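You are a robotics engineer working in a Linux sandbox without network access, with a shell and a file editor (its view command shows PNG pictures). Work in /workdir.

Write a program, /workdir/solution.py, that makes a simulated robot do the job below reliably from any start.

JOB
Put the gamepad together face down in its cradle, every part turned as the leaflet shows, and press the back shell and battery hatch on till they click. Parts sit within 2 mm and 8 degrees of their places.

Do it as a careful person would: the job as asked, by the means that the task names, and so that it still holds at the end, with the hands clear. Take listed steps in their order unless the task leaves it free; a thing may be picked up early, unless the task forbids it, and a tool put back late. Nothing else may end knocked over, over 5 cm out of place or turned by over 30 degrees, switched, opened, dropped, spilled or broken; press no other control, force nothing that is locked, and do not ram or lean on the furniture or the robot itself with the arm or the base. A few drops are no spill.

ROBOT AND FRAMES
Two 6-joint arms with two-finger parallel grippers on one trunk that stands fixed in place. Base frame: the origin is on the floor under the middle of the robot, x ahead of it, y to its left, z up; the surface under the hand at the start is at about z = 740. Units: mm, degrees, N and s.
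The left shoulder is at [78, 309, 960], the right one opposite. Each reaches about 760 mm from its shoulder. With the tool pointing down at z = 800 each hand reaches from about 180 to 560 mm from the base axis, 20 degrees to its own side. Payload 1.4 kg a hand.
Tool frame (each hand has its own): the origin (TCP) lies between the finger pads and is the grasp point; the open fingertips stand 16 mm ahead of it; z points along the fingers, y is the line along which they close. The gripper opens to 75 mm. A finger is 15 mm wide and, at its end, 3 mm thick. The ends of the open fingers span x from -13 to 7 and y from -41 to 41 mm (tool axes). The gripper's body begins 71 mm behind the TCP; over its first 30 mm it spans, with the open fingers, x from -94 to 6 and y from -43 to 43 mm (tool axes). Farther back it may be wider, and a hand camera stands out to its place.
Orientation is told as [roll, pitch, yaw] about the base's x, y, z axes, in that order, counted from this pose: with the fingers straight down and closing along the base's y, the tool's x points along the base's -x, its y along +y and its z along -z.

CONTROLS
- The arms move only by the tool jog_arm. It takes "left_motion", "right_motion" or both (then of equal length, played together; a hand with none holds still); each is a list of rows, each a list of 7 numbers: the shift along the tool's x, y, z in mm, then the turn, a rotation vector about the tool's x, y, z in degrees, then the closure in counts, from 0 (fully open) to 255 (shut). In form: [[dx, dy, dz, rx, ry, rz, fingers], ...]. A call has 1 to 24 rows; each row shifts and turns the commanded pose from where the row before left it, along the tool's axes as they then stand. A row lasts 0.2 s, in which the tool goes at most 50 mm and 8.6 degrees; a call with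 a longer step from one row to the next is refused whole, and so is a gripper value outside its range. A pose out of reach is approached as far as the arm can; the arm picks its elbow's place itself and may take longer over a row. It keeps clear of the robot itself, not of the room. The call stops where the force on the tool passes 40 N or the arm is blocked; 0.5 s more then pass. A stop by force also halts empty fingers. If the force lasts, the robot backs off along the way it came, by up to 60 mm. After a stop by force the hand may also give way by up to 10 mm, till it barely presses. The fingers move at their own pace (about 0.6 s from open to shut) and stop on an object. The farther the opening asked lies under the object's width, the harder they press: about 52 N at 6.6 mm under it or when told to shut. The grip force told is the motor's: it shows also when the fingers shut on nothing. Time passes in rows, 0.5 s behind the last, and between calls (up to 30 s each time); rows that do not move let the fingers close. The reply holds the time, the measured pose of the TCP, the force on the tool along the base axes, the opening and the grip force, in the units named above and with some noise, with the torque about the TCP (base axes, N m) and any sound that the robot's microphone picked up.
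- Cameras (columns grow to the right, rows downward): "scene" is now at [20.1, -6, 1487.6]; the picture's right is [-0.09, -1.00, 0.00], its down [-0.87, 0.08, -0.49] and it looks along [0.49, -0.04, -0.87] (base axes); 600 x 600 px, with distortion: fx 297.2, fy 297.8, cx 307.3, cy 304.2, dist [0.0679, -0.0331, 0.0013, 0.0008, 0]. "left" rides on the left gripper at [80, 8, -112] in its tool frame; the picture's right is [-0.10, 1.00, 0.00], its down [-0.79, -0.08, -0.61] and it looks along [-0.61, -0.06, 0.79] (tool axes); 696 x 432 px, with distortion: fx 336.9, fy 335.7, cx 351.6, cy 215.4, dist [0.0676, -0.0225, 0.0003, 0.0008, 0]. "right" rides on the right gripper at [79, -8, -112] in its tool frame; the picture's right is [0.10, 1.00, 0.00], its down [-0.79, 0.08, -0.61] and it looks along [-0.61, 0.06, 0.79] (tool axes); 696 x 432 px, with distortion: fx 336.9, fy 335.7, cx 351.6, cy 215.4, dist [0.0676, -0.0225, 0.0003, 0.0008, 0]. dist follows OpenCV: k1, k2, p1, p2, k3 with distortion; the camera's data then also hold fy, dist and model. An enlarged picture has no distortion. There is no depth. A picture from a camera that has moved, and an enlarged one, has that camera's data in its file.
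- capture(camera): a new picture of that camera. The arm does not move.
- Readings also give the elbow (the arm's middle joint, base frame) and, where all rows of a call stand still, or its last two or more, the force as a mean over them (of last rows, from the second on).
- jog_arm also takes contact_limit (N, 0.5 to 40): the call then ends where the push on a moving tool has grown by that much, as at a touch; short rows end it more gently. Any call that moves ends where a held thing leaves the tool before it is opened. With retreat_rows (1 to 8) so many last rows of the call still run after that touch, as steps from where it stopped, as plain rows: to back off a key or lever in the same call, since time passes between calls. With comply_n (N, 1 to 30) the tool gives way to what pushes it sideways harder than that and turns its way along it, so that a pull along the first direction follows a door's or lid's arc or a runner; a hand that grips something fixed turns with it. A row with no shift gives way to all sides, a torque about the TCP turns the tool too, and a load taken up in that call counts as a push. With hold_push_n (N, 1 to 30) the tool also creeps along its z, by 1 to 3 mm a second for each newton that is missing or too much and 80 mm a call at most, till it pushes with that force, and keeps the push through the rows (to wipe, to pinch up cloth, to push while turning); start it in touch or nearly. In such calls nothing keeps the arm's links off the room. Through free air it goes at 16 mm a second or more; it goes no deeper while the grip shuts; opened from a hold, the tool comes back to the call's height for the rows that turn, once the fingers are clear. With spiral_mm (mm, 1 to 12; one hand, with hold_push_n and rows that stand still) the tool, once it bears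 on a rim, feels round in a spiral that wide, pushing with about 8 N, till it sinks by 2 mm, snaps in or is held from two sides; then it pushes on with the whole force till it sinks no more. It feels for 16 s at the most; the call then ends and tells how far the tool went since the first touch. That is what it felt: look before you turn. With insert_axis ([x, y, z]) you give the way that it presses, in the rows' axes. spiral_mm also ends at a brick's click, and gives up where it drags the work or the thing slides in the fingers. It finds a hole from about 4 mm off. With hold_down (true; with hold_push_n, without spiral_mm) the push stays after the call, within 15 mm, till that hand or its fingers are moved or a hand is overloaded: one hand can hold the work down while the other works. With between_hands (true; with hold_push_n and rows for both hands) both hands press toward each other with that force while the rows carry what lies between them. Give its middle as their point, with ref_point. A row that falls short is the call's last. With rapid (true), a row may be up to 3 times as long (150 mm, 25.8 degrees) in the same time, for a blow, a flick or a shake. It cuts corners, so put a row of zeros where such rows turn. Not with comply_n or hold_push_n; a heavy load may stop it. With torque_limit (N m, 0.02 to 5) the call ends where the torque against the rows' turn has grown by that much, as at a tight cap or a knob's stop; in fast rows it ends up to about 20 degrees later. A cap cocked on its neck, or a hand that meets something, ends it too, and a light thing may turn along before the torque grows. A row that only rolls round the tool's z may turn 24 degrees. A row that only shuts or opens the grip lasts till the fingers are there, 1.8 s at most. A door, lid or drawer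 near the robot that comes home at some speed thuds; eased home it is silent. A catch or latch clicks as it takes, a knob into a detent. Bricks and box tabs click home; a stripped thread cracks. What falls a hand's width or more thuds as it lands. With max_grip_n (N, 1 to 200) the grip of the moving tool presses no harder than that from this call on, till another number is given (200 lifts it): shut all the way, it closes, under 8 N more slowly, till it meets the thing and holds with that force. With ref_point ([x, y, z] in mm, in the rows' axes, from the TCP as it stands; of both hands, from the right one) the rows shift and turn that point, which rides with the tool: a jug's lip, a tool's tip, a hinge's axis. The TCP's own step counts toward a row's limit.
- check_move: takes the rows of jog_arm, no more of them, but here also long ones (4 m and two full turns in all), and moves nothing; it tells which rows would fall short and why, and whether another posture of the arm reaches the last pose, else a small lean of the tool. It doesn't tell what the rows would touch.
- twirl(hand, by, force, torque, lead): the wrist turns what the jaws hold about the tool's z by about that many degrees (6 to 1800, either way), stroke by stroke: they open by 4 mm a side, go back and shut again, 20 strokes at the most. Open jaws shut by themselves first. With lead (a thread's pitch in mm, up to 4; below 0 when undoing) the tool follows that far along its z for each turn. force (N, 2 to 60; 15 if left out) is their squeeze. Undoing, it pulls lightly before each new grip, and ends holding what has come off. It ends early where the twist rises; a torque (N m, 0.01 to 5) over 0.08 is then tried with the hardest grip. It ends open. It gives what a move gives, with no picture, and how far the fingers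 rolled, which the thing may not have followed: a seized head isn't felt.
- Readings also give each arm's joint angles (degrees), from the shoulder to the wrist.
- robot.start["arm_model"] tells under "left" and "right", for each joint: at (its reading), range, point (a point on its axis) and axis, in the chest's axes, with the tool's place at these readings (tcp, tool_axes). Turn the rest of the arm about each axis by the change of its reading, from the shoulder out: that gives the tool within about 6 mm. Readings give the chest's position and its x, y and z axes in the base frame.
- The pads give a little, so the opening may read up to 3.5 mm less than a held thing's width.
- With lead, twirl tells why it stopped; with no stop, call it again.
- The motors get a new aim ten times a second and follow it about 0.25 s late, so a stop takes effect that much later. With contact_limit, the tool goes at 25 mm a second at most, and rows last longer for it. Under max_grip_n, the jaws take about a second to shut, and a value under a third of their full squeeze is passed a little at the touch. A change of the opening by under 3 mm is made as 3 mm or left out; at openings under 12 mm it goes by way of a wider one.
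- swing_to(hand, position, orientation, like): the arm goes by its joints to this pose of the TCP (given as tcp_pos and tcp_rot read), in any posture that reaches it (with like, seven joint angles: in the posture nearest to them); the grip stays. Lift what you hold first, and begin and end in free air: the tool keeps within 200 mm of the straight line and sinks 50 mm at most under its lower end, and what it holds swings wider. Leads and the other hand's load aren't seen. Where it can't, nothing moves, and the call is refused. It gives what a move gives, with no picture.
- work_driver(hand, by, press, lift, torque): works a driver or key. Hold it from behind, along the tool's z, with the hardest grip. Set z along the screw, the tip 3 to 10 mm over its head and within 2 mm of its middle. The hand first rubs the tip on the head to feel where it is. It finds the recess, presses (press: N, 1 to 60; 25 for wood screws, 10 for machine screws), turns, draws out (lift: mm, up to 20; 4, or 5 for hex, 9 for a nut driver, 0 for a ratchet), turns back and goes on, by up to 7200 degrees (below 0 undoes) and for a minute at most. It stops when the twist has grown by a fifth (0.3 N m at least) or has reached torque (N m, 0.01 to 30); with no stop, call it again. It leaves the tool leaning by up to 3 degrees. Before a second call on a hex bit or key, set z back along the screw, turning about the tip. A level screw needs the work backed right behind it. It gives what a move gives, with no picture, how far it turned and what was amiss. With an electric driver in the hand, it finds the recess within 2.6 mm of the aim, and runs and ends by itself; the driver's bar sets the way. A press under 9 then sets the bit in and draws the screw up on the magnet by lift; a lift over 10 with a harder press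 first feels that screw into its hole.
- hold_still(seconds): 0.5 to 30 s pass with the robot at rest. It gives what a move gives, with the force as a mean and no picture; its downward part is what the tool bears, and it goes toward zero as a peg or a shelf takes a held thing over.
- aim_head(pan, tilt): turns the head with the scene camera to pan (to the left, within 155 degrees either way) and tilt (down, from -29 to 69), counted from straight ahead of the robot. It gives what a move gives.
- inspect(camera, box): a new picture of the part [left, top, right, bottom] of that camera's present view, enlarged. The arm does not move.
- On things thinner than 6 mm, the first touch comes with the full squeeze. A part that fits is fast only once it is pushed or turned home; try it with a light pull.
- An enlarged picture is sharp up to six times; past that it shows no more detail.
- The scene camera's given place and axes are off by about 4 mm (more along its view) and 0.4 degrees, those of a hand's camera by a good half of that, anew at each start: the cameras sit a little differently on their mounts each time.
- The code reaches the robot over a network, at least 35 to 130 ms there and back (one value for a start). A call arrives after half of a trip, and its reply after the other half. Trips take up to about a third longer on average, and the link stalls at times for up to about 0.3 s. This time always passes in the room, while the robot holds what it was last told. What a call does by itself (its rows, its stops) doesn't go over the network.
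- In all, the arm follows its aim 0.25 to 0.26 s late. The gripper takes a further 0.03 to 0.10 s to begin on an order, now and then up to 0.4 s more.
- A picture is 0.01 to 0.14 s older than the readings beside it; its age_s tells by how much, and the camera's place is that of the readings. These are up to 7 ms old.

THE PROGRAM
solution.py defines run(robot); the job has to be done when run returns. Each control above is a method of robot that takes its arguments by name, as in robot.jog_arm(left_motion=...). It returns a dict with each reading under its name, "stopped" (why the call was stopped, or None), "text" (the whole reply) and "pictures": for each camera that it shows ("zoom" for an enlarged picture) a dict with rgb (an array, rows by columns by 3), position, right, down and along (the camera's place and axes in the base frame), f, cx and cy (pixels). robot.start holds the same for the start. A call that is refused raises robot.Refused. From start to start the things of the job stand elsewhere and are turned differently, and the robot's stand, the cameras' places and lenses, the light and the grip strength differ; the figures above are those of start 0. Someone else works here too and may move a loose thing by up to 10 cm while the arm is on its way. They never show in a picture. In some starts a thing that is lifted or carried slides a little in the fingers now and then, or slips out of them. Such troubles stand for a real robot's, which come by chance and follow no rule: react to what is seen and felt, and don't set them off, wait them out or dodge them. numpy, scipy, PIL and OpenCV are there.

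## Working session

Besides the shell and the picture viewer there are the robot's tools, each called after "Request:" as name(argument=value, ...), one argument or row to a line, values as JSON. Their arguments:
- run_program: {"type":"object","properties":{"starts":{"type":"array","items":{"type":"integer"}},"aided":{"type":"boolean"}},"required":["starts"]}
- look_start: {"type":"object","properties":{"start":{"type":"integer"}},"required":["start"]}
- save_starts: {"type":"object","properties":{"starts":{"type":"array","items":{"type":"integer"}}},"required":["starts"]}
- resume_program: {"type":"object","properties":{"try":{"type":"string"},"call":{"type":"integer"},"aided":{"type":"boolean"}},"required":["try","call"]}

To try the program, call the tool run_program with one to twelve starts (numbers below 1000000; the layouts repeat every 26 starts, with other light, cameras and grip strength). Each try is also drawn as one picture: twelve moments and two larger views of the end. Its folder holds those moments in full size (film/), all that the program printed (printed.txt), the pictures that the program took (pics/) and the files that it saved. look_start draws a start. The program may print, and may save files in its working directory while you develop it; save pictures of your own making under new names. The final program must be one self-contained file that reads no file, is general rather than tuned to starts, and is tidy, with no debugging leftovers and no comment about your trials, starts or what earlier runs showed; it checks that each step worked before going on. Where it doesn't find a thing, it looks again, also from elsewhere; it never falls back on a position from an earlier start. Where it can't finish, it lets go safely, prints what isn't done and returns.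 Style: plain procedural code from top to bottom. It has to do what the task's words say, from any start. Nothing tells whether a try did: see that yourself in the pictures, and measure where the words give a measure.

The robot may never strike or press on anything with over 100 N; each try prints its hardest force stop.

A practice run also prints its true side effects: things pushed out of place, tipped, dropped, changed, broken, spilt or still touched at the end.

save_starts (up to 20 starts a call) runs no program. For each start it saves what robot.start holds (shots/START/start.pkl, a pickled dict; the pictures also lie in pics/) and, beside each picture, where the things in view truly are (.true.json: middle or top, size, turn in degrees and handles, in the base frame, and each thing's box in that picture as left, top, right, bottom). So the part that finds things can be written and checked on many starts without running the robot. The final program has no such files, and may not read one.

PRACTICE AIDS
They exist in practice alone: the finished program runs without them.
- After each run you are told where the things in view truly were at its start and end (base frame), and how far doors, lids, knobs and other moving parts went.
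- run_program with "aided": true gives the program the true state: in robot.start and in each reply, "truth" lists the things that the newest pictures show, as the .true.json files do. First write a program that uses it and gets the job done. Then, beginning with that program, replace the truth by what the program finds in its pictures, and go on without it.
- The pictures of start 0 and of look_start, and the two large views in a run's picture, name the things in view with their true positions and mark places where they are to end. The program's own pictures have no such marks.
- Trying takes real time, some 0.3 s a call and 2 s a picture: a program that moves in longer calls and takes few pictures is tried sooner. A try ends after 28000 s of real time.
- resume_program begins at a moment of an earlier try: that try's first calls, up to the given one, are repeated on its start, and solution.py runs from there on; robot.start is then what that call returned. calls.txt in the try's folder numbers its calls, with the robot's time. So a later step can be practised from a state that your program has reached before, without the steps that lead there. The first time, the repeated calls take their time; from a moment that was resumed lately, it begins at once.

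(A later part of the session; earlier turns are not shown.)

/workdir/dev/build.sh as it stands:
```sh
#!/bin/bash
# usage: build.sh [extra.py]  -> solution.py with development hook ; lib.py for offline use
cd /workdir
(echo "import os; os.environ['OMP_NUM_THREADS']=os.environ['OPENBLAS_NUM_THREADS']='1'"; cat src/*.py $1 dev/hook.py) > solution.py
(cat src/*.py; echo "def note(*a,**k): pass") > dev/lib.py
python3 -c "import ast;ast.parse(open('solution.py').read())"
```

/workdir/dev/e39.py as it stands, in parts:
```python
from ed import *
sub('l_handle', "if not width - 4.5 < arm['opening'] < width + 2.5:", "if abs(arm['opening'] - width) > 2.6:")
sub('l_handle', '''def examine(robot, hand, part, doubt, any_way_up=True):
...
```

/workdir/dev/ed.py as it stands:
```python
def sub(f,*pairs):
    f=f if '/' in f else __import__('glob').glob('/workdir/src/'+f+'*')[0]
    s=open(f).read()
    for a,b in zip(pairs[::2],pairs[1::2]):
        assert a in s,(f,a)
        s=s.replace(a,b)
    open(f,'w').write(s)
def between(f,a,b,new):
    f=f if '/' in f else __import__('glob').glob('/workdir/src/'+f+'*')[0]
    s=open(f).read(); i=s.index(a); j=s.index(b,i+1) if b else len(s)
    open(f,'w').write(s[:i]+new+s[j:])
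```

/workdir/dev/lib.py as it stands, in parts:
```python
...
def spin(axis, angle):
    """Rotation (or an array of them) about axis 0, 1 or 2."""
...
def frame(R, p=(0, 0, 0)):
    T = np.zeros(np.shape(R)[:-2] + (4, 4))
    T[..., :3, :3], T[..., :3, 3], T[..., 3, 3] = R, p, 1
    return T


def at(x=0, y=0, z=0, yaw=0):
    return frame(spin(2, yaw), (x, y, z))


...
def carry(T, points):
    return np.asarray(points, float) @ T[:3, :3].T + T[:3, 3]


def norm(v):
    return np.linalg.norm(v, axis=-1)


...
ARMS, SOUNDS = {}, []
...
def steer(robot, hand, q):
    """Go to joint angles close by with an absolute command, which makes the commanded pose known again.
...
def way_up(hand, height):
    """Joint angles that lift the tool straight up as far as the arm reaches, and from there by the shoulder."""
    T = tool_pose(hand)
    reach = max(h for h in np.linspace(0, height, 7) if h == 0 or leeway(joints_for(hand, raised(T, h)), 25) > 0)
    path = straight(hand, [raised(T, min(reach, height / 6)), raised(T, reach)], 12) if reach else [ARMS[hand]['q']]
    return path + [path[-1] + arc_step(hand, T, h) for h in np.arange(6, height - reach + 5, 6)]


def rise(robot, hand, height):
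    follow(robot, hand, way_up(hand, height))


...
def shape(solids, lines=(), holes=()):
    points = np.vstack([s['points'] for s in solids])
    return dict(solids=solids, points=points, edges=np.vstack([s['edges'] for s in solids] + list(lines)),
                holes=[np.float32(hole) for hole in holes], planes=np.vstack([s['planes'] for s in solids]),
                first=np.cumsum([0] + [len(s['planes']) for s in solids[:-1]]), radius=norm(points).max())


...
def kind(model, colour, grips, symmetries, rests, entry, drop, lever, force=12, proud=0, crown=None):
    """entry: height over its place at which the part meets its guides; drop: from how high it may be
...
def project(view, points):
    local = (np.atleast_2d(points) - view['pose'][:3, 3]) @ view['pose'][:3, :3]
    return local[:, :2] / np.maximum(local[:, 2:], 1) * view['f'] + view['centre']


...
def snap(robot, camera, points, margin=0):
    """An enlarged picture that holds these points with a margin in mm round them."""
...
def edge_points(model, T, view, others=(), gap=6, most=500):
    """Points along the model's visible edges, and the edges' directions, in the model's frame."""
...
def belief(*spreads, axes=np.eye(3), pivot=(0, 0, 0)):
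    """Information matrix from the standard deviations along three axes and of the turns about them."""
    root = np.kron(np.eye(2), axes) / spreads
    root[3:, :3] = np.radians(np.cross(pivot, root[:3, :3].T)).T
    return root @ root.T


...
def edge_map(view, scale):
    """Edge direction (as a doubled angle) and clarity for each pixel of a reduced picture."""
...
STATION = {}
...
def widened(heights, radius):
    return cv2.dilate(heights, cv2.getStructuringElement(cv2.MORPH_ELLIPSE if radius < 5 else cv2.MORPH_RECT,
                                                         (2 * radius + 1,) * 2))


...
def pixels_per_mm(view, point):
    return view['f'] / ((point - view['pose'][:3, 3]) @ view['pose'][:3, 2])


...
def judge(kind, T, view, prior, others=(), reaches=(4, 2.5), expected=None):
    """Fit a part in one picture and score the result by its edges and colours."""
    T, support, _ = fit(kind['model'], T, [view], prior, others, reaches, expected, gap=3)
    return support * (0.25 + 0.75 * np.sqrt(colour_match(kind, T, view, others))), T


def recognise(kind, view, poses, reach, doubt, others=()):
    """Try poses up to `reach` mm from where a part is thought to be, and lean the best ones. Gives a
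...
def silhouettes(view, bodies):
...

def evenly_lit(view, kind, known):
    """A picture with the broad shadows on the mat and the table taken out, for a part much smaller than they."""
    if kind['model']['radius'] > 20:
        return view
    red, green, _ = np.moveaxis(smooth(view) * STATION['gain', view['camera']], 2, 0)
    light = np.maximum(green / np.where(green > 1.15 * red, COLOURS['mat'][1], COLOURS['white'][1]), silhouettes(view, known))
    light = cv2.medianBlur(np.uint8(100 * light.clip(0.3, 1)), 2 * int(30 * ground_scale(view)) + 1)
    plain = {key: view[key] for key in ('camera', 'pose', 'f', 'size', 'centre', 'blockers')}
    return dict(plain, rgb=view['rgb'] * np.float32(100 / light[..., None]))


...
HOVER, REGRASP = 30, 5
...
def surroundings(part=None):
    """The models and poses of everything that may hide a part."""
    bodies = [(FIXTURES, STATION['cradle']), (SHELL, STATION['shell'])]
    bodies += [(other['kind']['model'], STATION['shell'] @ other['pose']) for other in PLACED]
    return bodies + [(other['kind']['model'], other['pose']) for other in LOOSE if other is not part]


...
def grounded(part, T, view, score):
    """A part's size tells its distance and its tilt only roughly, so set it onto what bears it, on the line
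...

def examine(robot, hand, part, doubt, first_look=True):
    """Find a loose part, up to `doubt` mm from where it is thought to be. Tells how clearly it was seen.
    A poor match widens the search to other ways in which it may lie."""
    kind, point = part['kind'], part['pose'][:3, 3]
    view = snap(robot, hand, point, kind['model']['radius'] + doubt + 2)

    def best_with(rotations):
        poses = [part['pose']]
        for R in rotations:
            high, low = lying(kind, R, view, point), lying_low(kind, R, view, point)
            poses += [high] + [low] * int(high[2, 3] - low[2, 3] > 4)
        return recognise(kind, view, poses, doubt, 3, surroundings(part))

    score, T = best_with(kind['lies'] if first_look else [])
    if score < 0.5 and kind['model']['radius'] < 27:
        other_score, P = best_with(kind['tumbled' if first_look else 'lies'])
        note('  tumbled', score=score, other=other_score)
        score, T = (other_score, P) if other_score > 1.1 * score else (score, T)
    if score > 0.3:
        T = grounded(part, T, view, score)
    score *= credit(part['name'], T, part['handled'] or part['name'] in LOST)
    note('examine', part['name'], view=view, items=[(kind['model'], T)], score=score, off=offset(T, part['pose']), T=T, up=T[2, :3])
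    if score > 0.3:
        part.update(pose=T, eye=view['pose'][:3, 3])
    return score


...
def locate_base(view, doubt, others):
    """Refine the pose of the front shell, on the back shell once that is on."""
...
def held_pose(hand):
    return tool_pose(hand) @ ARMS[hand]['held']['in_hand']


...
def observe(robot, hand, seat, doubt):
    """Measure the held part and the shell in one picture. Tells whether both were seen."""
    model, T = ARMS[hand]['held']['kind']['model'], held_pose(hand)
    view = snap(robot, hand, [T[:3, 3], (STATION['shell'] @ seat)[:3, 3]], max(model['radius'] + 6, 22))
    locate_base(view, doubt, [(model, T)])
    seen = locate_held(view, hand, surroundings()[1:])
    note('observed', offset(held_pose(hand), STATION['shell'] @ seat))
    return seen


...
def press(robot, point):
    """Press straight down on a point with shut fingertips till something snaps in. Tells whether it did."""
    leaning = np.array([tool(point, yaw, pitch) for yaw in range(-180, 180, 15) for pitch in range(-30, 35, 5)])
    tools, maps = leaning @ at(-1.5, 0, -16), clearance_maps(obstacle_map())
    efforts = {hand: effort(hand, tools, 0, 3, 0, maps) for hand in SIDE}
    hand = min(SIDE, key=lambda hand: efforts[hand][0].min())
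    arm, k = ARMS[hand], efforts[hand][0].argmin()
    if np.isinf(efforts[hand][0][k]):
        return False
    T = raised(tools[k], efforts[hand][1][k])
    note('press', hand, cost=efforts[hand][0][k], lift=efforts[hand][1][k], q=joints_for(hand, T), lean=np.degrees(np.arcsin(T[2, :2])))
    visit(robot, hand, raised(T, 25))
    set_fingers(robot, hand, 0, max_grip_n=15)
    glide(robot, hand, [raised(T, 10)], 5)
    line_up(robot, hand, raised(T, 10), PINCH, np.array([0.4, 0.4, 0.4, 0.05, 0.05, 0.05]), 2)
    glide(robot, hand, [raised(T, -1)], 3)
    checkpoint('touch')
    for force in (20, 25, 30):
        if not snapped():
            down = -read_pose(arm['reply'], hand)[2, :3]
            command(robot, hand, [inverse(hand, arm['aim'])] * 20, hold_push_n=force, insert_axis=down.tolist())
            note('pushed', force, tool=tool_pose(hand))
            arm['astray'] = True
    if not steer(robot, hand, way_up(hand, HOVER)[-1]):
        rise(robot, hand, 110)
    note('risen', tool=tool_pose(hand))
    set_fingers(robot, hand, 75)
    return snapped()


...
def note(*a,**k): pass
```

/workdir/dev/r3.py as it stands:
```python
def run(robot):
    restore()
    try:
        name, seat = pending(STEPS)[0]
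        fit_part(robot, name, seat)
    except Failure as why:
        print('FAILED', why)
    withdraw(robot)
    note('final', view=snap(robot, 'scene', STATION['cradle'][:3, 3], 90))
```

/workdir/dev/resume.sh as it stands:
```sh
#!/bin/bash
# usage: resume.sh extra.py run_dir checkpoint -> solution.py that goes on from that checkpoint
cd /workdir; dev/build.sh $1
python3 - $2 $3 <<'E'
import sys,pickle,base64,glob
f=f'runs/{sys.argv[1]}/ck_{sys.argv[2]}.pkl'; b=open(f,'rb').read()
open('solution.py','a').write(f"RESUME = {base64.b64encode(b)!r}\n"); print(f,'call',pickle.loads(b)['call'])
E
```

```bash
cd /workdir/dev; cat > e40.py <<'EOF'
from ed import *
sub('l_handle', '''    if not steer(robot, hand, way_up(hand, HOVER)[-1]):
        rise(robot, hand, 110)
''', '''    rise(robot, hand, HOVER if steer(robot, hand, way_up(hand, HOVER)[-1]) else 110)
''')
sub('l_handle', '''    """Measure the held part and the shell in one picture. Tells whether both were seen."""
    model, T = ARMS[hand]['held']['kind']['model'], held_pose(hand)
    view = snap(robot, hand, [T[:3, 3], (STATION['shell'] @ seat)[:3, 3]], max(model['radius'] + 6, 22))
    locate_base(view, doubt, [(model, T)])
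''', '''    """Measure the held part and the shell in one picture. Tells whether the part was seen. The back shell
    hides too much of the front shell, which then counts as being where it was last seen."""
    model, T = ARMS[hand]['held']['kind']['model'], held_pose(hand)
    view = snap(robot, hand, [T[:3, 3], (STATION['shell'] @ seat)[:3, 3]], max(model['radius'] + 6, 22))
    if ARMS[hand]['held']['name'] != 'back shell':
        locate_base(view, doubt, [(model, T)])
''')
sub('l_handle', '''def examine(robot''', '''def deepened(part, T, view):
    """In a flat view a small error in the arm's height moves a part a long way. Its size then tells better
    whether it lies farther off."""
    sight = (T - view['pose'])[:3, 3] / norm((T - view['pose'])[:3, 3])
    if sight[2] < -0.65:
        return T
    _, P = judge(part['kind'], T, view, belief(10, 10, 10, 0.2, 0.2, 10), surroundings(part), (10, 5, 3, 2.5))
    return at(*sight * np.clip((P - T)[:3, 3] @ sight, 0, 8)) @ T


def examine(robot''', '''    if score > 0.3:
        T = grounded(part, T, view, score)
''', '''    if score > 0.3 and kind['model']['radius'] < 12 and T[2, 2] > 0.9:
        # From above, a button on its head has the outline of an upright one, but more edges within it.
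        other_score, P = recognise(kind, view, [T @ frame(spin(0, 180))], 3, 3, surroundings(part))
        if 1.07 * other_score * coverage(kind['model'], P, view) > score * coverage(kind['model'], T, view):
            note('  inverted', score=score, other=other_score)
            score, T = other_score, P
    if score > 0.3:
        T = deepened(part, grounded(part, T, view, score), view)
''')
sub('i_find', '''def evenly_lit(''', '''def coverage(model, T, view):
    """How well a model accounts for the picture's edges within its outline (0 to 1)."""
    near = np.zeros(view['rgb'].shape[:2], np.uint8)
    columns, rows = np.int32(project(view, carry(T, edge_points(model, T, view, gap=1.5, most=2000)[0]))).T
    near[rows, columns] = 1
    near, edges = widened(near, int(0.35 * pixels_per_mm(view, T[:3, 3])) + 2), (norm(edge_map(view, 1)) - 0.15).clip(0)
    return np.sqrt((edges * near).sum() / max((edges * (near | silhouettes(view, [(model, T)]))).sum(), 1e-6))


def evenly_lit(''')
EOF
python3 e40.py; cd ..; dev/resume.sh dev/r3.py 040_start25 2
```

```text
runs/040_start25/ck_2.pkl call 131
```

```bash
cd /workdir; ls; ls dev | head -100; wc -l src/*; tail -40 solution.py
```

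```text
dev
pics
runs
shots
solution.py
src
src_027
src_032
src_034
src_036
start0
an1.py
an10.py
an11.py
an12.py
an13.py
an14.py
an15.py
an16.py
an17.py
an18.py
an19.py
an2.py
an20.py
an21.py
an22.py
an23.py
an24.py
an3.py
an4.py
an5.py
an6.py
an8.py
an9.py
ba1.py
ba2.py
ba3.py
base0.py
bf.py
bl.py
build.sh
bund.py
bundle.py
cal.pkl
cal1.py
cal2.py
cal3.py
cal4.py
cal5.py
calC.pkl
ck.py
drift.py
drift2.py
drift3.py
e33.py
e34.py
e35.py
e36.py
e37.py
e38.py
e39.py
e40.py
ed.py
ev.py
fin.py
hook.py
inhole.py
ins.py
j1.py
j2.py
j3.py
j4.py
j5.py
j6.py
j7.py
k1.py
kin0.py
lib.py
lib_old.py
mm.py
mo.py
mont.py
mot.py
mv.py
nt.sh
off.py
pa.py
parts.py
parts2.py
parts3.py
picks.py
plot.py
poses7.pkl
pr1.py
pr2.py
pr3.py
pr4.py
r1.py
r10.py
r2.py
r3.py
r4.py
r5.py
r6.py
r7.py
r8.py
r9.py
resid.py
resid2.py
resid3.py
resume.sh
    72 src/a_geometry.py
   308 src/b_arm.py
   119 src/c_shapes.py
    41 src/d1_hand.py
    41 src/d2_shell.py
   178 src/e_parts.py
   172 src/f_vision.py
   155 src/g_station.py
   100 src/h_map.py
   243 src/i_find.py
   132 src/j_plan.py
    46 src/k_move.py
   554 src/l_handle.py
    40 src/m_run.py
  2201 total
    q0, a0 = ARMS[hand]['q'].copy(), inverse(hand, ARMS[hand]['aim'])
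    ok = _command(robot, hand, aims, **kw); r = ARMS[hand]['reply']
    MOVES.append(dict(call=CALLS[0], hand=hand, q0=q0, a0=a0, aims=np.array(aims), q=ARMS[hand]['q'].copy(), motors=ARMS[hand]['motors'].copy(), force=r[hand + '_force'], moment=r[hand + '_moment'], joints=r[hand + '_joint angles'], t=r['t'], aim=ARMS[hand]['aim'].copy(), pose=read_pose(r, hand), opening=r[hand + '_grip_width'], tag=TAG[0]))
    return ok
TAG = ['']
class Counted:
    def __init__(self, robot): self._r = robot; self.start = robot.start; self.Refused = robot.Refused; self.truth = []; self.log = []
    def __getattr__(self, name):
        def call(**kw):
            r = getattr(self._r, name)(**kw); CALLS[0] += 1
            if 'truth' in r: self.truth.append((CALLS[0], r['truth']))
            if r.get('stopped') or 'out of reach' in r.get('text', ''): note('STOPPED', r['stopped'], [l for l in r['text'].split('\n') if not l.startswith(('left_', 'right_', 'chest', 'head', 't:')) and 'allow a turn' not in l])
            elif name != 'inspect':
                extra = [l for l in r['text'].split('\n') if not l.startswith(('left_', 'right_', 'chest', 'head', 't:')) and 'allow a turn' not in l]
                if extra: note('TEXT', extra)
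            return r
        return call
def checkpoint(name):
    strip = lambda p: p and {k: v for k, v in p.items() if k != 'kind'}
    pickle.dump(dict(call=CALLS[0], arms={h: dict(a, reply=None, held=strip(a['held'])) for h, a in ARMS.items()}, loose=[strip(p) for p in LOOSE], placed=[strip(p) for p in PLACED],
                     mistaken=MISTAKEN, lost=LOST, station={k: v for k, v in STATION.items() if k not in ('floor', 'fixed', 'lowest', 'cradle area')}), open(f'ck_{name}.pkl', 'wb'))
def restore():
    import base64
    if 'RESUME' not in globals(): return False
    d = pickle.loads(base64.b64decode(RESUME)); full = lambda p: p and dict(p, kind=KINDS[p['name']])
    for h, a in d['arms'].items(): ARMS[h] = dict(a, held=full(a['held']))
    STATION.update(d['station']); map_station(); LOOSE[:] = map(full, d['loose']); PLACED[:] = map(full, d['placed']); MISTAKEN[:] = d['mistaken']; CALLS[0] = d['call']
    LOST.update(d.get('lost', ()))
    for p in LOOSE + PLACED: p.setdefault('handled', 'width' in p); p.setdefault('misses', 0); p.setdefault('eye', STATION['head'][:3, 3])
    return True
_run = run
def run(robot):
    robot = Counted(robot)
    try: _run(robot)
    except Exception: traceback.print_exc(file=__import__('sys').stdout)
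    finally:
        print('real', round(time.time() - T0), 'cpu', round(time.process_time()))
        pickle.dump(dict(moves=MOVES, views=VIEWS, notes=NOTES, truth=robot.truth, arms={h: {k: v for k, v in a.items() if k not in ('reply', 'held')} for h, a in ARMS.items()},
                         station={k: v for k, v in STATION.items() if k not in ('floor', 'fixed', 'lowest', 'cradle area')}), open('log.pkl', 'wb'))
RESUME = b'gASVRigAAAAAAAB9lCiMBGNhbGyUS4OMBGFybXOUfZQojARsZWZ0lH2UKIwDYWltlIwWbnVtcHkuX2NvcmUubXVsdGlhcnJheZSMDF9yZWNvbnN0cnVjdJSTlIwFbnVtcHmUjAduZGFycmF5lJOUSwCFlEMBYpSHlFKUKEsBSwRLBIaUaAqMBWR0eXBllJOUjAJmOJSJiIeUUpQoSwOMATyUTk5OSv////9K/////0sAdJRiiUOA3WWpBHym7r8sM+VTGUzSP1OG2s83rJ0/LQ4NFbmwfUBdQxl3m0fSP9RWUWn9qe4/ZDK+X3E0i79y0CuEYSxmQLpp3aVQKaC/PyRlN9w2cr9p7oE71vvvvz0qcBbbxYlAAAAAAAAAAAAAAAAAAAAAAAAAAAAAAAAAAAAAAAAA8D+UdJRijAFxlGgJaAxLAIWUaA6HlFKUKEsBSwaFlGgWiUMwMLqRx8V0MMByWMn7CSRKQCC0KtmI51BAGiI+oAoNTkApNuSc9ZFWQOoVnMtCT8k/lHSUYowGbW90b3JzlGgJaAxLAIWUaA6HlFKUKEsBSwaFlGgWiUMw0VCq13FgMMByWMn7CSRKQCC0KtmI51BAGiI+oAoNTkDxnaUpM5NWQFsM5aP6k8w/lHSUYowEdHJpbZRoCWgMSwCFlGgOh5RSlChLAUsCSwaGlGgWiUNgffLRV7v/o78EXhxzEg7Qv579X/q5q4U/eTJVoTsowj+aF/QJqVyuP0oSESe4EbU/ypQB113Cjz+18R5iVM7TvzGXVwWcr7K/railH/XZ07+0cxRGcArBv7Y4rAoeJLe/lHSUYowGYXN0cmF5lImMB2Nsb3N1cmWUSwCMB29wZW5pbmeUR0BSuZmZmZmajARoZWxklE6MBXJlcGx5lE6MCmNvcnJlY3Rpb26UaAloDEsAhZRoDoeUUpQoSwFLGIWUaBaJQ8CqWoytkpHIPzrLfgikuuA/SbJBxjoD0r+k3jFrRprFP+Tcds9GnOA/Lxv4TRbR/L8ABVwO9hZku0v9TsdeHaQ/bAkqnGBKrj+rohxB+37VPwc4n44FH+4/8jNicy2k6D9Ky9XIVjkIQGGE72X0mRtAUNb54BuPE8BawyyvSpW4P1j2mqvBtfC/W8Lavw9YAD+m2ULvX6YPwHD1qK23+um/yRRIlvNL2j+szfdrEHe0vzJTXO24VtC/xqHkawf8CD+UdJRijAVtb3VudJRoCWgMSwCFlGgOh5RSlChLAUsESwSGlGgWiUOAXO6fyhccub/FhJJy5irpv+JwDYk5g+O/igQnd5AyVEB5gn2Lf9jvP6BIsMT847O/3G+MRKKmrr+l3th5buMcQLwKjd4PTDO/3Mi3dT2b47/bi31xQ0rpP3lbcCk2TVzAAAAAAAAAAAAAAAAAAAAAAAAAAAAAAAAAAAAAAAAA8D+UdJRidYwFcmlnaHSUfZQoaAZoCWgMSwCFlGgOh5RSlChLAUsESwSGlGgWiUOAWoU/DHIS778NdhRkeRTGP3tF5NcHMMU/XFKoNGx8bkB0lKfNpnLFP3XajyRUhO8/gZzx2O0/pr/cV9fn60Z3wN+A223I08W/SzgV5Uudjb/AxV8BJYfvv/vHM0TBRY9AAAAAAAAAAAAAAAAAAAAAAAAAAAAAAAAAAAAAAAAA8D+UdJRiaBtoCWgMSwCFlGgOh5RSlChLAUsGhZRoFolDMCZ7jDR9mDPA9UvimXViLsCI+hxU7fVbQI5u1i9oOVJArziPEpYwVkAHNN4PVegiwJR0lGJoImgJaAxLAIWUaA6HlFKUKEsBSwaFlGgWiUMwWa6/Z7DLM8D1S+KZdWIuwIj6HFTt9VtAjm7WL2g5UkBBzuw9TzVWQDCQbdJKESPAlHSUYmgpaAloDEsAhZRoDoeUUpQoSwFLAksGhpRoFolDYJkZWlPwY36/dMXGsRdwyL+QeZblzg+Bv5kmF5QBgqc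/ZvZSpo6LkL//ulHTZz2YP5rRapkadaA/DFo7P2ZOz78M07R0HGzIvzNjQosxfqS/zaTuEhFbkL9dVy1MTWG2v5R0lGJoMIloMUsAaDJHQFK5mZmZmZpoM05oNE5oNWgJaAxLAIWUaA6HlFKUKEsBSxiFlGgWiUPAcgP2g/wYwj8tuDjFa7u5P1ANYLp3OsG/aaHX5abdAkBBISMpi/r0P74Kj5wtHvO/wO0IXxNORru5YVOBKTyhP3W9aLs8jaw/pygKzhrP3T/tesai+EbvP97M3x/uoug/+5KBo2K0JEAKgw1fPb0hQEeasYy6JwvAeY/sSs6t0L9bas8j5SXvvxED7zk3l/M+r9DhhGwx778y7weqwpnkP8fQI8mXrOK/2NNkGoyLvr8Kj9Ix54+5vytGfH5RRBK/lHSUYmg8aAloDEsAhZRoDoeUUpQoSwFLBEsEhpRoFolDgDNeTLMw2bg/CJ3MeGMp6b9IEHbogobjv+63Bnfxt1NAe4GdiFHZ7z8bLeMl6qGzPzpNdcCydq4/n44L2nH2JMAPwyuwkgTjPuNfdEs4nuO/b1ml4fNH6T8bS/1OWDJcwAAAAAAAAAAAAAAAAAAAAAAAAAAAAAAAAAAAAAAAAPA/lHSUYnV1jAVsb29zZZRdlCh9lCiMBG5hbWWUjAlsYXJnZSBwYWSUjARwb3NllGgJaAxLAIWUaA6HlFKUKEsBSwRLBIaUaBaJQ4D4Oi1cCozKPynUkdeTTe+/fmJXo/ZTgb9mu3D5XkmBQPg8jsp6Te8/Xeqdr0WOyj9UdTzD67mAv2MMATnijXFARdoEufn0gz9hhtK6dfZ6vwPLBP1u/+8/Ktt7G7y9h0AAAAAAAAAAAAAAAAAAAAAAAAAAAAAAAAAAAAAAAADwP5R0lGKMBXNjb3JllGgHjAZzY2FsYXKUk5RoFkMIATWm4z7i6T+UhpRSlIwDZXlllGgJaAxLAIWUaA6HlFKUKEsBSwOFlGgWiUMYmpmZmZlZQECamZmZmZkuQDMzMzMzg5dAlHSUYowHaGFuZGxlZJSJjAZtaXNzZXOUSwB1fZQoaGyMCXNtYWxsIHBhZJRobmgJaAxLAIWUaA6HlFKUKEsBSwRLBIaUaBaJQ4CqXJPCJ6/vP5oDUjvf58E/yhcbmjBJgb/kdCXZi1SDQIgsNENr6cG/cyRRnkev7z82lXHLO6d1v0+XeoMLEXRAj72qi7wzfz8NRPW5A0d6P8fELf6X/+8/RmjNLG29h0AAAAAAAAAAAAAAAAAAAAAAAAAAAAAAAAAAAAAAAADwP5R0lGJodWh3aBZDCDNfCRSV2ek/lIaUUpRoe2gJaAxLAIWUaA6HlFKUKEsBSwOFlGgWiUMYmpmZmZlZQECamZmZmZkuQDMzMzMzg5dAlHSUYmiCiWiDSwB1fZQoaGxobWhuaAloDEsAhZRoDoeUUpQoSwFLBEsEhpRoFolDgL/z55pIre8/4JlxQfgYwr83AEQm7rOEv6RJWuoCS4FAJmKN9LIVwj89pWQDaa3vPyf+mxPYdYS/rzRwyGPvdUBCbDaPD2OHP6DbIeMkVIE/SShXLiz/7z8GjY/mM76HQAAAAAAAAAAAAAAAAAAAAAAAAAAAAAAAAAAAAAAAAPA/lHSUYmh1aHdoFkMIxgqoQJLy6D+UhpRSlGh7aAloDEsAhZRoDoeUUpQoSwFLA4WUaBaJQxiamZmZmVlAQJqZmZmZmS5AMzMzMzODl0CUdJRiaIKJaINLAHV9lChobIwEY2VsbJRobmgJaAxLAIWUaA6HlFKUKEsBSwRLBIaUaBaJQ4Do6mRP6//vv2KwDVS3m2+/dF1+gowHYj9c9KILJjp8QKcxxon70G8/0MrguWH/7786CUTw3d6HP6OHwd2fkDfA6oeiGOOoYT9YA/bESeOHP5VB8nZs/+8//ChOapu2h0AAAAAAAAAAAAAAAAAAAAAAAAAAAAAAAAAAAAAAAADwP5R0lGJodWh3aBZDCM/JD2u9lOc/lIaUUpRoe2gJaAxLAIWUaA6HlFKUKEsBSwOFlGgWiUMYmpmZmZlZQECamZmZmZkuQDMzMzMzg5dAlHSUYmiCiWiDSwB1fZQoaGxopmhuaAloDEsAhZRoDoeUUpQoSwFLBEsEhpRoFolDgLRWiGpxJe8/LB6iZn9Osj+zVEksHOjLPzginkeTz35AoMhV2uZQt7+p4KGG4sLvP4AAd234v7Q/UwMirM41OcBS1erd4fTKvxbqgKKYR7m/ccvKKVAf7z+fpOb7bL6HQAAAAAAAAAAAAAAAAAAAAAAAAAAAAAAAAAAAAAAAAPA/lHSUYmh1aHdoFkMIm2ifj90c5z+UhpRSlGh7aAloDEsAhZRoDoeUUpQoSwFLA4WUaBaJQxiamZm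ZmVlAQJqZmZmZmS5AMzMzMzODl0CUdJRiaIKJaINLAHV9lChobIwMd2hpdGUgYnV0dG9ulGhuaAloDEsAhZRoDoeUUpQoSwFLBEsEhpRoFolDgIozM/hRNe8/6buW1eFLzL/4Q7hhoVU8Px6Q4yY7I4FAQcZifN5LzD8q4VajUTXvP7UsJygt20o/hTX2KbfmVUC/zf7o8sBDv0w0yi9QD0e/D0mCGf//7z/8Sv47b6iHQAAAAAAAAAAAAAAAAAAAAAAAAAAAAAAAAAAAAAAAAPA/lHSUYmh1aHdoFkMI2U+Qh+De5j+UhpRSlGh7aAloDEsAhZRoDoeUUpQoSwFLA4WUaBaJQxiamZmZmVlAQJqZmZmZmS5AMzMzMzODl0CUdJRiaIKJaINLAHV9lChobIwNY2lyY3VpdCBib2FyZJRobmgJaAxLAIWUaA6HlFKUKEsBSwRLBIaUaBaJQ4DiAIUDL+7vP1tDpi4BzbC/u6S6xqA4eb8Q8m39v9SCQBdDJXrdzbA/rLqLB1Hu7z+xXsMpzANgP3GEOAkJsVZAkhKQ2SikeD/vLG/8hUpjv0PrPDzU/+8/vJOKz6O2h0AAAAAAAAAAAAAAAAAAAAAAAAAAAAAAAAAAAAAAAADwP5R0lGJodWh3aBZDCAOcTTq0xuY/lIaUUpRoe2gJaAxLAIWUaA6HlFKUKEsBSwOFlGgWiUMYmpmZmZlZQECamZmZmZkuQDMzMzMzg5dAlHSUYmiCiWiDSwB1fZQoaGyMC21lbnUgYnV0dG9ulGhuaAloDEsAhZRoDoeUUpQoSwFLBEsEhpRoFolDgFFGbbeUY9c/1yG7mVvJ7b95Jk3q4NwdP8LfqiYcsHhAvofNYVvJ7T+onNnFlGPXP+DDVhdVGD0/nVvRSyMOdUDwnWc3l889vxdYZZz1dw2/zNybx///7z84o02ozKCHQAAAAAAAAAAAAAAAAAAAAAAAAAAAAAAAAAAAAAAAAPA/lHSUYmh1aHdoFkMIvK15vLZV5j+UhpRSlGh7aAloDEsAhZRoDoeUUpQoSwFLA4WUaBaJQxiamZmZmVlAQJqZmZmZmS5AMzMzMzODl0CUdJRiaIKJaINLAHV9lChobIwFaGF0Y2iUaG5oCWgMSwCFlGgOh5RSlChLAUsESwSGlGgWiUOAERk9/0uf6z+8fB+ftifgvxJLotzNXHO/urOPG7EtekBswRMasCfgP7lm1X1mn+s/riq34BhoX78VEM/IzO1dwG7OtneCrXQ/wlXnG/v6R7+7zRC35P/vP1Tu0fYztIdAAAAAAAAAAAAAAAAAAAAAAAAAAAAAAAAAAAAAAAAA8D+UdJRiaHVod2gWQwiJCarS4VDmP5SGlFKUaHtoCWgMSwCFlGgOh5RSlChLAUsDhZRoFolDGJqZmZmZWUBAmpmZmZmZLkAzMzMzM4OXQJR0lGJogolog0sAdX2UKGhsjAVtb3RvcpRobmgJaAxLAIWUaA6HlFKUKEsBSwRLBIaUaBaJQ4AqvDvb59/vP9cqhFSz87W/fMz3K9ohlj/+28TtzIV6QJ7RvKoiALY/yD9xzW3h7z+9EjRV12WAv8I3QRQIVWjASD8C6blYlb+DYLicPCOEP+v2ON7S/e8/TWVrJSCxh0AAAAAAAAAAAAAAAAAAAAAAAAAAAAAAAAAAAAAAAADwP5R0lGJodWh3aBZDCIVwyKDZ3eU/lIaUUpRoe2gJaAxLAIWUaA6HlFKUKEsBSwOFlGgWiUMYmpmZmZlZQECamZmZmZkuQDMzMzMzg5dAlHSUYmiCiWiDSwB1fZQoaGyMD3Nob3VsZGVyIGJ1dHRvbpRobmgJaAxLAIWUaA6HlFKUKEsBSwRLBIaUaBaJQ4BNmXWq1PDvP5h3060rxK4/u7MxD0ZWg79iJyQ3hbmBQHd8mX6zyK6/rhqZqSHx7z9Ap1lVFAVsv2XLHdtyD2xAo58g1Ifhgj9Nj3IsK09wPzC4AECW/+8/Bk0tk66kh0AAAAAAAAAAAAAAAAAAAAAAAAAAAAAAAAAAAAAAAADwP5R0lGJodWh3aBZDCMzVg0ouDuQ/lIaUUpRoe2gJaAxLAIWUaA6HlFKUKEsBSwOFlGgWiUMYmpmZmZlZQECamZmZmZkuQDMzMzMzg5dAlHSUYmiCiWiDSwB1fZQoaGyMDXB1cnBsZSBidXR0b26UaG5oCWgMSwCFlGgOh5RSlChLAUsESwSGlGgWiUOAFR/ph1327z81NVUpJ72oPxE1u0lbenA/RNaGWIDHgEB9PGhli72ov6wHucZt9u8/LkDfkCZBRT/meUsRapNtQJPl2JSQVHC/hOSFyW+ZS7+hw6yW7v/vP+3nQr+FqIdAAAAAAAAAAAAAAAAAAAAAAAAAAAAAAAAAAAAAAAA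A8D+UdJRiaHVod2gWQwgqH/zJWQrkP5SGlFKUaHtoCWgMSwCFlGgOh5RSlChLAUsDhZRoFolDGJqZmZmZWUBAmpmZmZmZLkAzMzMzM4OXQJR0lGJogolog0sAdX2UKGhsaOlobmgJaAxLAIWUaA6HlFKUKEsBSwRLBIaUaBaJQ4BRoQ9pYdjUPy1RlzpEQe6/qzC6ZbO1ZT8RoIQEj0CDQEan5CE6Qe4/uAflp4HY1D/4shO05FBrP9bZxq+aCHlAxHreH+NycL/n1QFJ7UFXPySKEfrs/+8/xFQPdOCgh0AAAAAAAAAAAAAAAAAAAAAAAAAAAAAAAAAAAAAAAADwP5R0lGJodWh3aBZDCCiuo8fECeQ/lIaUUpRoe2gJaAxLAIWUaA6HlFKUKEsBSwOFlGgWiUMYmpmZmZlZQECamZmZmZkuQDMzMzMzg5dAlHSUYmiCiWiDSwB1fZQoaGxqHAEAAGhuaAloDEsAhZRoDoeUUpQoSwFLBEsEhpRoFolDgOqslrk4kse/eHmy98Jz7z+M28nF5MR3P0dBGB5C6oBALI1C7VJz778x7/BSAJTHv7McMwHKT4Y/XOGobZXRY0D8tUXJcB6IPyp2htWASW6/RNwCO2D/7z92/6qst6SHQAAAAAAAAAAAAAAAAAAAAAAAAAAAAAAAAAAAAAAAAPA/lHSUYmh1aHdoFkMI5GHs11b+4z+UhpRSlGh7aAloDEsAhZRoDoeUUpQoSwFLA4WUaBaJQxiamZmZmVlAQJqZmZmZmS5AMzMzMzODl0CUdJRiaIKJaINLAHV9lChobIwKYmFjayBzaGVsbJRobmgJaAxLAIWUaA6HlFKUKEsBSwRLBIaUaBaJQ4AkN0vxuf/vP7PetSZkk3e/Z6qXhIHFd78hCQQ0PdeDQFz0xVe1Z3c/eM4e3af/7z9aZZQZpl19v05W50RvwFbAUoWFLoXwdz+cHC3Qnzp9P4z8isim/+8/ZCgvQ253h0AAAAAAAAAAAAAAAAAAAAAAAAAAAAAAAAAAAAAAAADwP5R0lGJodWh3aBZDCM8x/AIibuM/lIaUUpRoe2gJaAxLAIWUaA6HlFKUKEsBSwOFlGgWiUMYmpmZmZlZQECamZmZmZkuQDMzMzMzg5dAlHSUYmiCiWiDSwB1fZQoaGyMDWRpcmVjdGlvbiBwYWSUaG5oCWgMSwCFlGgOh5RSlChLAUsESwSGlGgWiUOAenm4F7uX7j9gNs644cTSv3m2bNaR1nC/MqYalFIIf0C3Pc7D28TSPwn1I4nNl+4/JLnmSZFhT7+tmH22IpJ2QE4B3aqIP3E/AOZSIrcBM7/oxGdR7f/vPzyV9oxnqIdAAAAAAAAAAAAAAAAAAAAAAAAAAAAAAAAAAAAAAAAA8D+UdJRiaHVod2gWQwgMtP63NTfjP5SGlFKUaHtoCWgMSwCFlGgOh5RSlChLAUsDhZRoFolDGJqZmZmZWUBAmpmZmZmZLkAzMzMzM4OXQJR0lGJogolog0sAdX2UKGhsagsBAABobmgJaAxLAIWUaA6HlFKUKEsBSwRLBIaUaBaJQ4A40BY/HvSuP6pQarrK8O8/NRXxx909fj9k0gVBHdB3QCVa7KjL7++/mHgDz/jhrj8Lc2KNViWSP52Q9lAIczPASqZLn/inkT/PNwaR9EiBv8ZiVYh9/u8/eQHZMuCwh0AAAAAAAAAAAAAAAAAAAAAAAAAAAAAAAAAAAAAAAADwP5R0lGJodWh3aBZDCMsXJmLYY+I/lIaUUpRoe2gJaAxLAIWUaA6HlFKUKEsBSwOFlGgWiUMYmpmZmZlZQECamZmZmZkuQDMzMzMzg5dAlHSUYmiCiWiDSwB1fZQoaGyMCnJlZCBidXR0b26UaG5oCWgMSwCFlGgOh5RSlChLAUsESwSGlGgWiUOAAsMkXar47z/Cf5bnpI+lvwdBzvdsn3A/5aMzknyDhUAEsMkwlY2lP654ETGt+O8/6LxutCrVbz+pC0aThJp4QDduM1k1R3G/eMSOc5lnbr9TCZnl3v/vP8U2VsCNWIdAAAAAAAAAAAAAAAAAAAAAAAAAAAAAAAAAAAAAAAAA8D+UdJRiaHVod2gWQwjZnMiM5BPdP5SGlFKUaHtoCWgMSwCFlGgOh5RSlChLAUsDhZRoFolDGJqZmZmZWUBAmpmZmZmZLkAzMzMzM4OXQJR0lGJogolog0sAdWWMBnBsYWNlZJRdlCh9lChobIwNeWVsbG93IGJ1dHRvbpRobmgJaAxLAIWUaA6HlFKUKEsBSwRLBIaUaBaJQ4AAAAAAAADwPwAAAAAAAACAAAAAAAAAAAAAAAAAAAAqQAAAAAAAAAAAAAAAAAAA8D8AAAAAAAAAAAAAAAAAAEdAAAAAAAAAAAAAAAAAAAA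AAAAAAAAAAPA/AAAAAAAAAAAAAAAAAAAAAAAAAAAAAAAAAAAAAAAAAAAAAAAAAADwP5R0lGJodWh3aBZDCIySdrkJ3No/lIaUUpRoe2gJaAxLAIWUaA6HlFKUKEsBSwOFlGgWiUMYerYMMnqag0C4bqtS2el3QLyeaaWIR41AlHSUYmiCiGiDSwCMB2luX2hhbmSUaAloDEsAhZRoDoeUUpQoSwFLBEsEhpRoFolDgJkWrE6IyjI/VMDF6CYb7j/crsar5bDVPwAQKfrqesM/AqV2af3/7z8QTTiHSqEwPzivuhncZlm/ADoe0lgq5j8vsYXwtE5Zv3kuAsjlsNU/+eViUiQb7r/AddnNyKEzQAAAAAAAAAAAAAAAAAAAAAAAAAAAAAAAAAAAAAAAAPA/lHSUYowHZ3JpcHBlZJRoCWgMSwCFlGgOh5RSlChLAUsESwSGlGgWiUOAITCM8lFdiDzG3ELcOgbuP//QwrS1I9Y/AKAYCSGIsr8AAAAAAADwP4Qm8jSyv4W8wfE3+z4aYLwAAHBxa44xP18aOPltnnc8/tDCtLUj1j/G3ELcOgbuv+A/3mm7bzNAAAAAAAAAAAAAAAAAAAAAAAAAAAAAAAAAAAAAAAAA8D+UdJRijAV3aWR0aJRod2gWQwhmZmZmZmYqQJSGlFKUjAdjbGFyaXR5lGh3aBZDCK94Vpj+jOE/lIaUUpR1fZQoaGyMDGdyZWVuIGJ1dHRvbpRobmgJaAxLAIWUaA6HlFKUKEsBSwRLBIaUaBaJQ4AAAAAAAADwPwAAAAAAAACAAAAAAAAAAAAAAAAAAAAAAAAAAAAAAAAAAAAAAAAA8D8AAAAAAAAAAAAAAAAAgE1AAAAAAAAAAAAAAAAAAAAAAAAAAAAAAPA/AAAAAAAAAAAAAAAAAAAAAAAAAAAAAAAAAAAAAAAAAAAAAAAAAADwP5R0lGJodWh3aBZDCBLAr+cvbeI/lIaUUpRoe2gJaAxLAIWUaA6HlFKUKEsBSwOFlGgWiUMYV/3mEHcrckCQulsoO/xyQDav4wVrsoxAlHSUYmiCiGiDSwBqswEAAGgJaAxLAIWUaA6HlFKUKEsBSwRLBIaUaBaJQ4A2gVoVA+Xuv8poeB0krdA/JpwDbJHHIL8A9OTx4C/Rv9laW/cirdA/+RON4/7k7j9v8HWmY21gvwDWuRtkXvI/b1U7DLkkOr8r6RRiEiJgvwK2LMT7/++/YIIHF0+vMEAAAAAAAAAAAAAAAAAAAAAAAAAAAAAAAAAAAAAAAADwP5R0lGJqugEAAGgJaAxLAIWUaA6HlFKUKEsBSwRLBIaUaBaJQ4AZT7LWvejuvxBlWehskNA/H7AXIxDSdj8APF2t7/zqP4cGk8F9kNA/Fr9IR93o7j+MaIHHWhG4uwAAADdx4f8+7Qd64/8Kdr9lLYkRJqBXPx4qfXPf/++/wLXxJjsMMUAAAAAAAAAAAAAAAAAAAAAAAAAAAAAAAAAAAAAAAADwP5R0lGJqwQEAAGh3aBZDCGZmZmZmZipAlIaUUpRqxQEAAGh3aBZDCD2sN7nUe80/lIaUUpR1ZYwIbWlzdGFrZW6UXZSMBGxvc3SUj5SMB3N0YXRpb26UfZQojARoZWFklGgJaAxLAIWUaA6HlFKUKEsBSwRLBIaUaBaJQ4B2fnPdQYPIP5qFlIFbIOe/K3mrQFFA5T/NzMzMzExAQJuuFeJgaO+/9hvZQGEMwr//1mEvSZbAP5qZmZmZmS5Aat4tNTr66L48zQMa7Kblv1vCsN/8j+e/MzMzMzODl0AAAAAAAAAAAAAAAAAAAAAAAAAAAAAAAAAAAAAAAADwP5R0lGKMBGxlbnOUjAVzY2VuZZSGlH2UKIwIcG9zaXRpb26UaAloDEsAhZRoDoeUUpQoSwFLA4WUaBaJQxjNzMzMzExAQJqZmZmZmS5AMzMzMzODl0CUdJRijAVyaWdodJRoCWgMSwCFlGgOh5RSlChLAUsDhZRoFolDGFCNl24Sg8g/nMQgsHJo778AAAAAAAAAAJR0lGKMBGRvd26UaAloDEsAhZRoDoeUUpQoSwFLA4WUaBaJQxjjNhrAWyDnvz81XrpJDMK/uycPC7Wm5b+UdJRijAVhbG9uZ5RoCWgMSwCFlGgOh5RSlChLAUsDhZRoFolDGFXBqKROQOU/guLHmLuWwD8Ab4EExY/nv5R0lGKMAWaUR0BxtMzMzMzNjAJjeJRHQHM0zMzMzM2MAmN5lEdAcwMzMzMzM4wCZnmUR0BxvMzMzMzNjARkaXN0lGgJaAxLAIWUaA6HlFKUKEsBSwWFlGgWiUMoi/1l9+RhsT9txf6ye/Kgv5T2Bl+YTFU/LUMc6+I2Sj8AAAAAAAAAAJR0lGKMBW1vZGVslIwGcmFkaWF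slIwFYWdlX3OURz+WhysCDEm6jANyZ2KUTowEc2l6ZZRoCWgMSwCFlGgOh5RSlChLAUsChZRoE4wCaTiUiYiHlFKUKEsDaBdOTk5K/////0r/////SwB0lGKJQxBYAgAAAAAAAFgCAAAAAAAAlHSUYnVq+QEAAIwFcmlnaHSUhpR9lCiMCHBvc2l0aW9ulGgJaAxLAIWUaA6HlFKUKEsBSwOFlGgWiUMYAAAAAACgZ0CamZmZmRlGwM3MzMzM5pBAlHSUYowFcmlnaHSUaAloDEsAhZRoDoeUUpQoSwFLA4WUaBaJQxj7y+7Jw0K9v7UV+8vuye8/YTJVMCqpMz+UdJRijARkb3dulGgJaAxLAIWUaA6HlFKUKEsBSwOFlGgWiUMYliGOdXEb6T8bnl4pyxC3P28Sg8DKoeM/lHSUYowFYWxvbmeUaAloDEsAhZRoDoeUUpQoSwFLA4WUaBaJQxg51sVtNIDjPy9uowG8BbI/gy9MpgpG6b+UdJRiahkCAABHQHUOZmZmZmaMAmN4lEdAdfmZmZmZmowCY3mUR0Bq7MzMzMzNjAJmeZRHQHT7MzMzMzOMBGRpc3SUaAloDEsAhZRoDoeUUpQoSwFLBYWUaBaJQyhYqDXNO06xPwrXo3A9Cpe/YTJVMCqpMz8tQxzr4jZKPwAAAAAAAAAAlHSUYowFbW9kZWyUjAZyYWRpYWyUjAVhZ2Vfc5RHP6YEGJN0vGpqJwIAAE5qKAIAAGgJaAxLAIWUaA6HlFKUKEsBSwKFlGovAgAAiUMQuAIAAAAAAACwAQAAAAAAAJR0lGJ1avkBAACMBGxlZnSUhpR9lCiMCHBvc2l0aW9ulGgJaAxLAIWUaA6HlFKUKEsBSwOFlGgWiUMYMzMzMzOzYkDNzMzMzIx/QDMzMzMzrZFAlHSUYowFcmlnaHSUaAloDEsAhZRoDoeUUpQoSwFLA4WUaBaJQxgnoImw4em1P1InoImw4e8/j1N0JJf/gD+UdJRijARkb3dulGgJaAxLAIWUaA6HlFKUKEsBSwOFlGgWiUMYgy9MpgpG6T/CFyZTBaOyv7ByaJHtfOM/lHSUYowFYWxvbmeUaAloDEsAhZRoDoeUUpQoSwFLA4WUaBaJQxiP5PIf0m/jP7Kd76fGS6e/i/1l9+Rh6b+UdJRiahkCAABHQHUOZmZmZmaMAmN4lEdAdfmZmZmZmowCY3mUR0Bq7MzMzMzNjAJmeZRHQHT7MzMzMzOMBGRpc3SUaAloDEsAhZRoDoeUUpQoSwFLBYWUaBaJQyhYqDXNO06xPwrXo3A9Cpe/YTJVMCqpMz8tQxzr4jZKPwAAAAAAAAAAlHSUYowFbW9kZWyUjAZyYWRpYWyUjAVhZ2Vfc5RHP5iTdLxqfvpqJwIAAE5qKAIAAGgJaAxLAIWUaA6HlFKUKEsBSwKFlGovAgAAiUMQuAIAAAAAAACwAQAAAAAAAJR0lGJ1jAZjcmFkbGWUaAloDEsAhZRoDoeUUpQoSwFLBEsEhpRoFolDgCFJCNX3/+8/LzAKAvTcZj99iDVQ0u7xviBTWM7irn1AH58SCfTcZr94whvV9//vP4h90VnQ58i+MLvvpuViX0C8rZtRlOzxPtqFZRhKTsk+gEvr////7z86q/n6/7eHQAAAAAAAAAAAAAAAAAAAAAAAAAAAAAAAAAAAAAAAAPA/lHSUYowFc2hlbGyUaAloDEsAhZRoDoeUUpQoSwFLBEsEhpRoFolDgMyN8t/k/+8/Teqlx9Gzcj+jAEOeslpivxRxkCiNt31A1Ch5KKavcr87m4jd5v/vPwWrqLlyHV0/GaDdrxRCX0DrxMJfqGtiPzv9h/x68ly/SXfKbPf/7z/vRj9jIsGHQAAAAAAAAAAAAAAAAAAAAAAAAAAAAAAAAAAAAAAAAPA/lHSUYowEZ2FpbpSMBXNjZW5llIaUaAloDEsAhZRoDoeUUpQoSwFLA4WUaBOMAmY0lImIh5RSlChLA2gXTk5OSv////9K/////0sAdJRiiUMMTP+APxJNhj/AdH8/lHSUYmqlAgAAaASGlGgJaAxLAIWUaA6HlFKUKEsBSwOFlGquAgAAiUMM4DGCP0FoiT9974M/lHSUYmqlAgAAaEOGlGgJaAxLAIWUaA6HlFKUKEsBSwOFlGquAgAAiUMMh/KBP/OThz9cqII/lHSUYnV1Lg=='
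```

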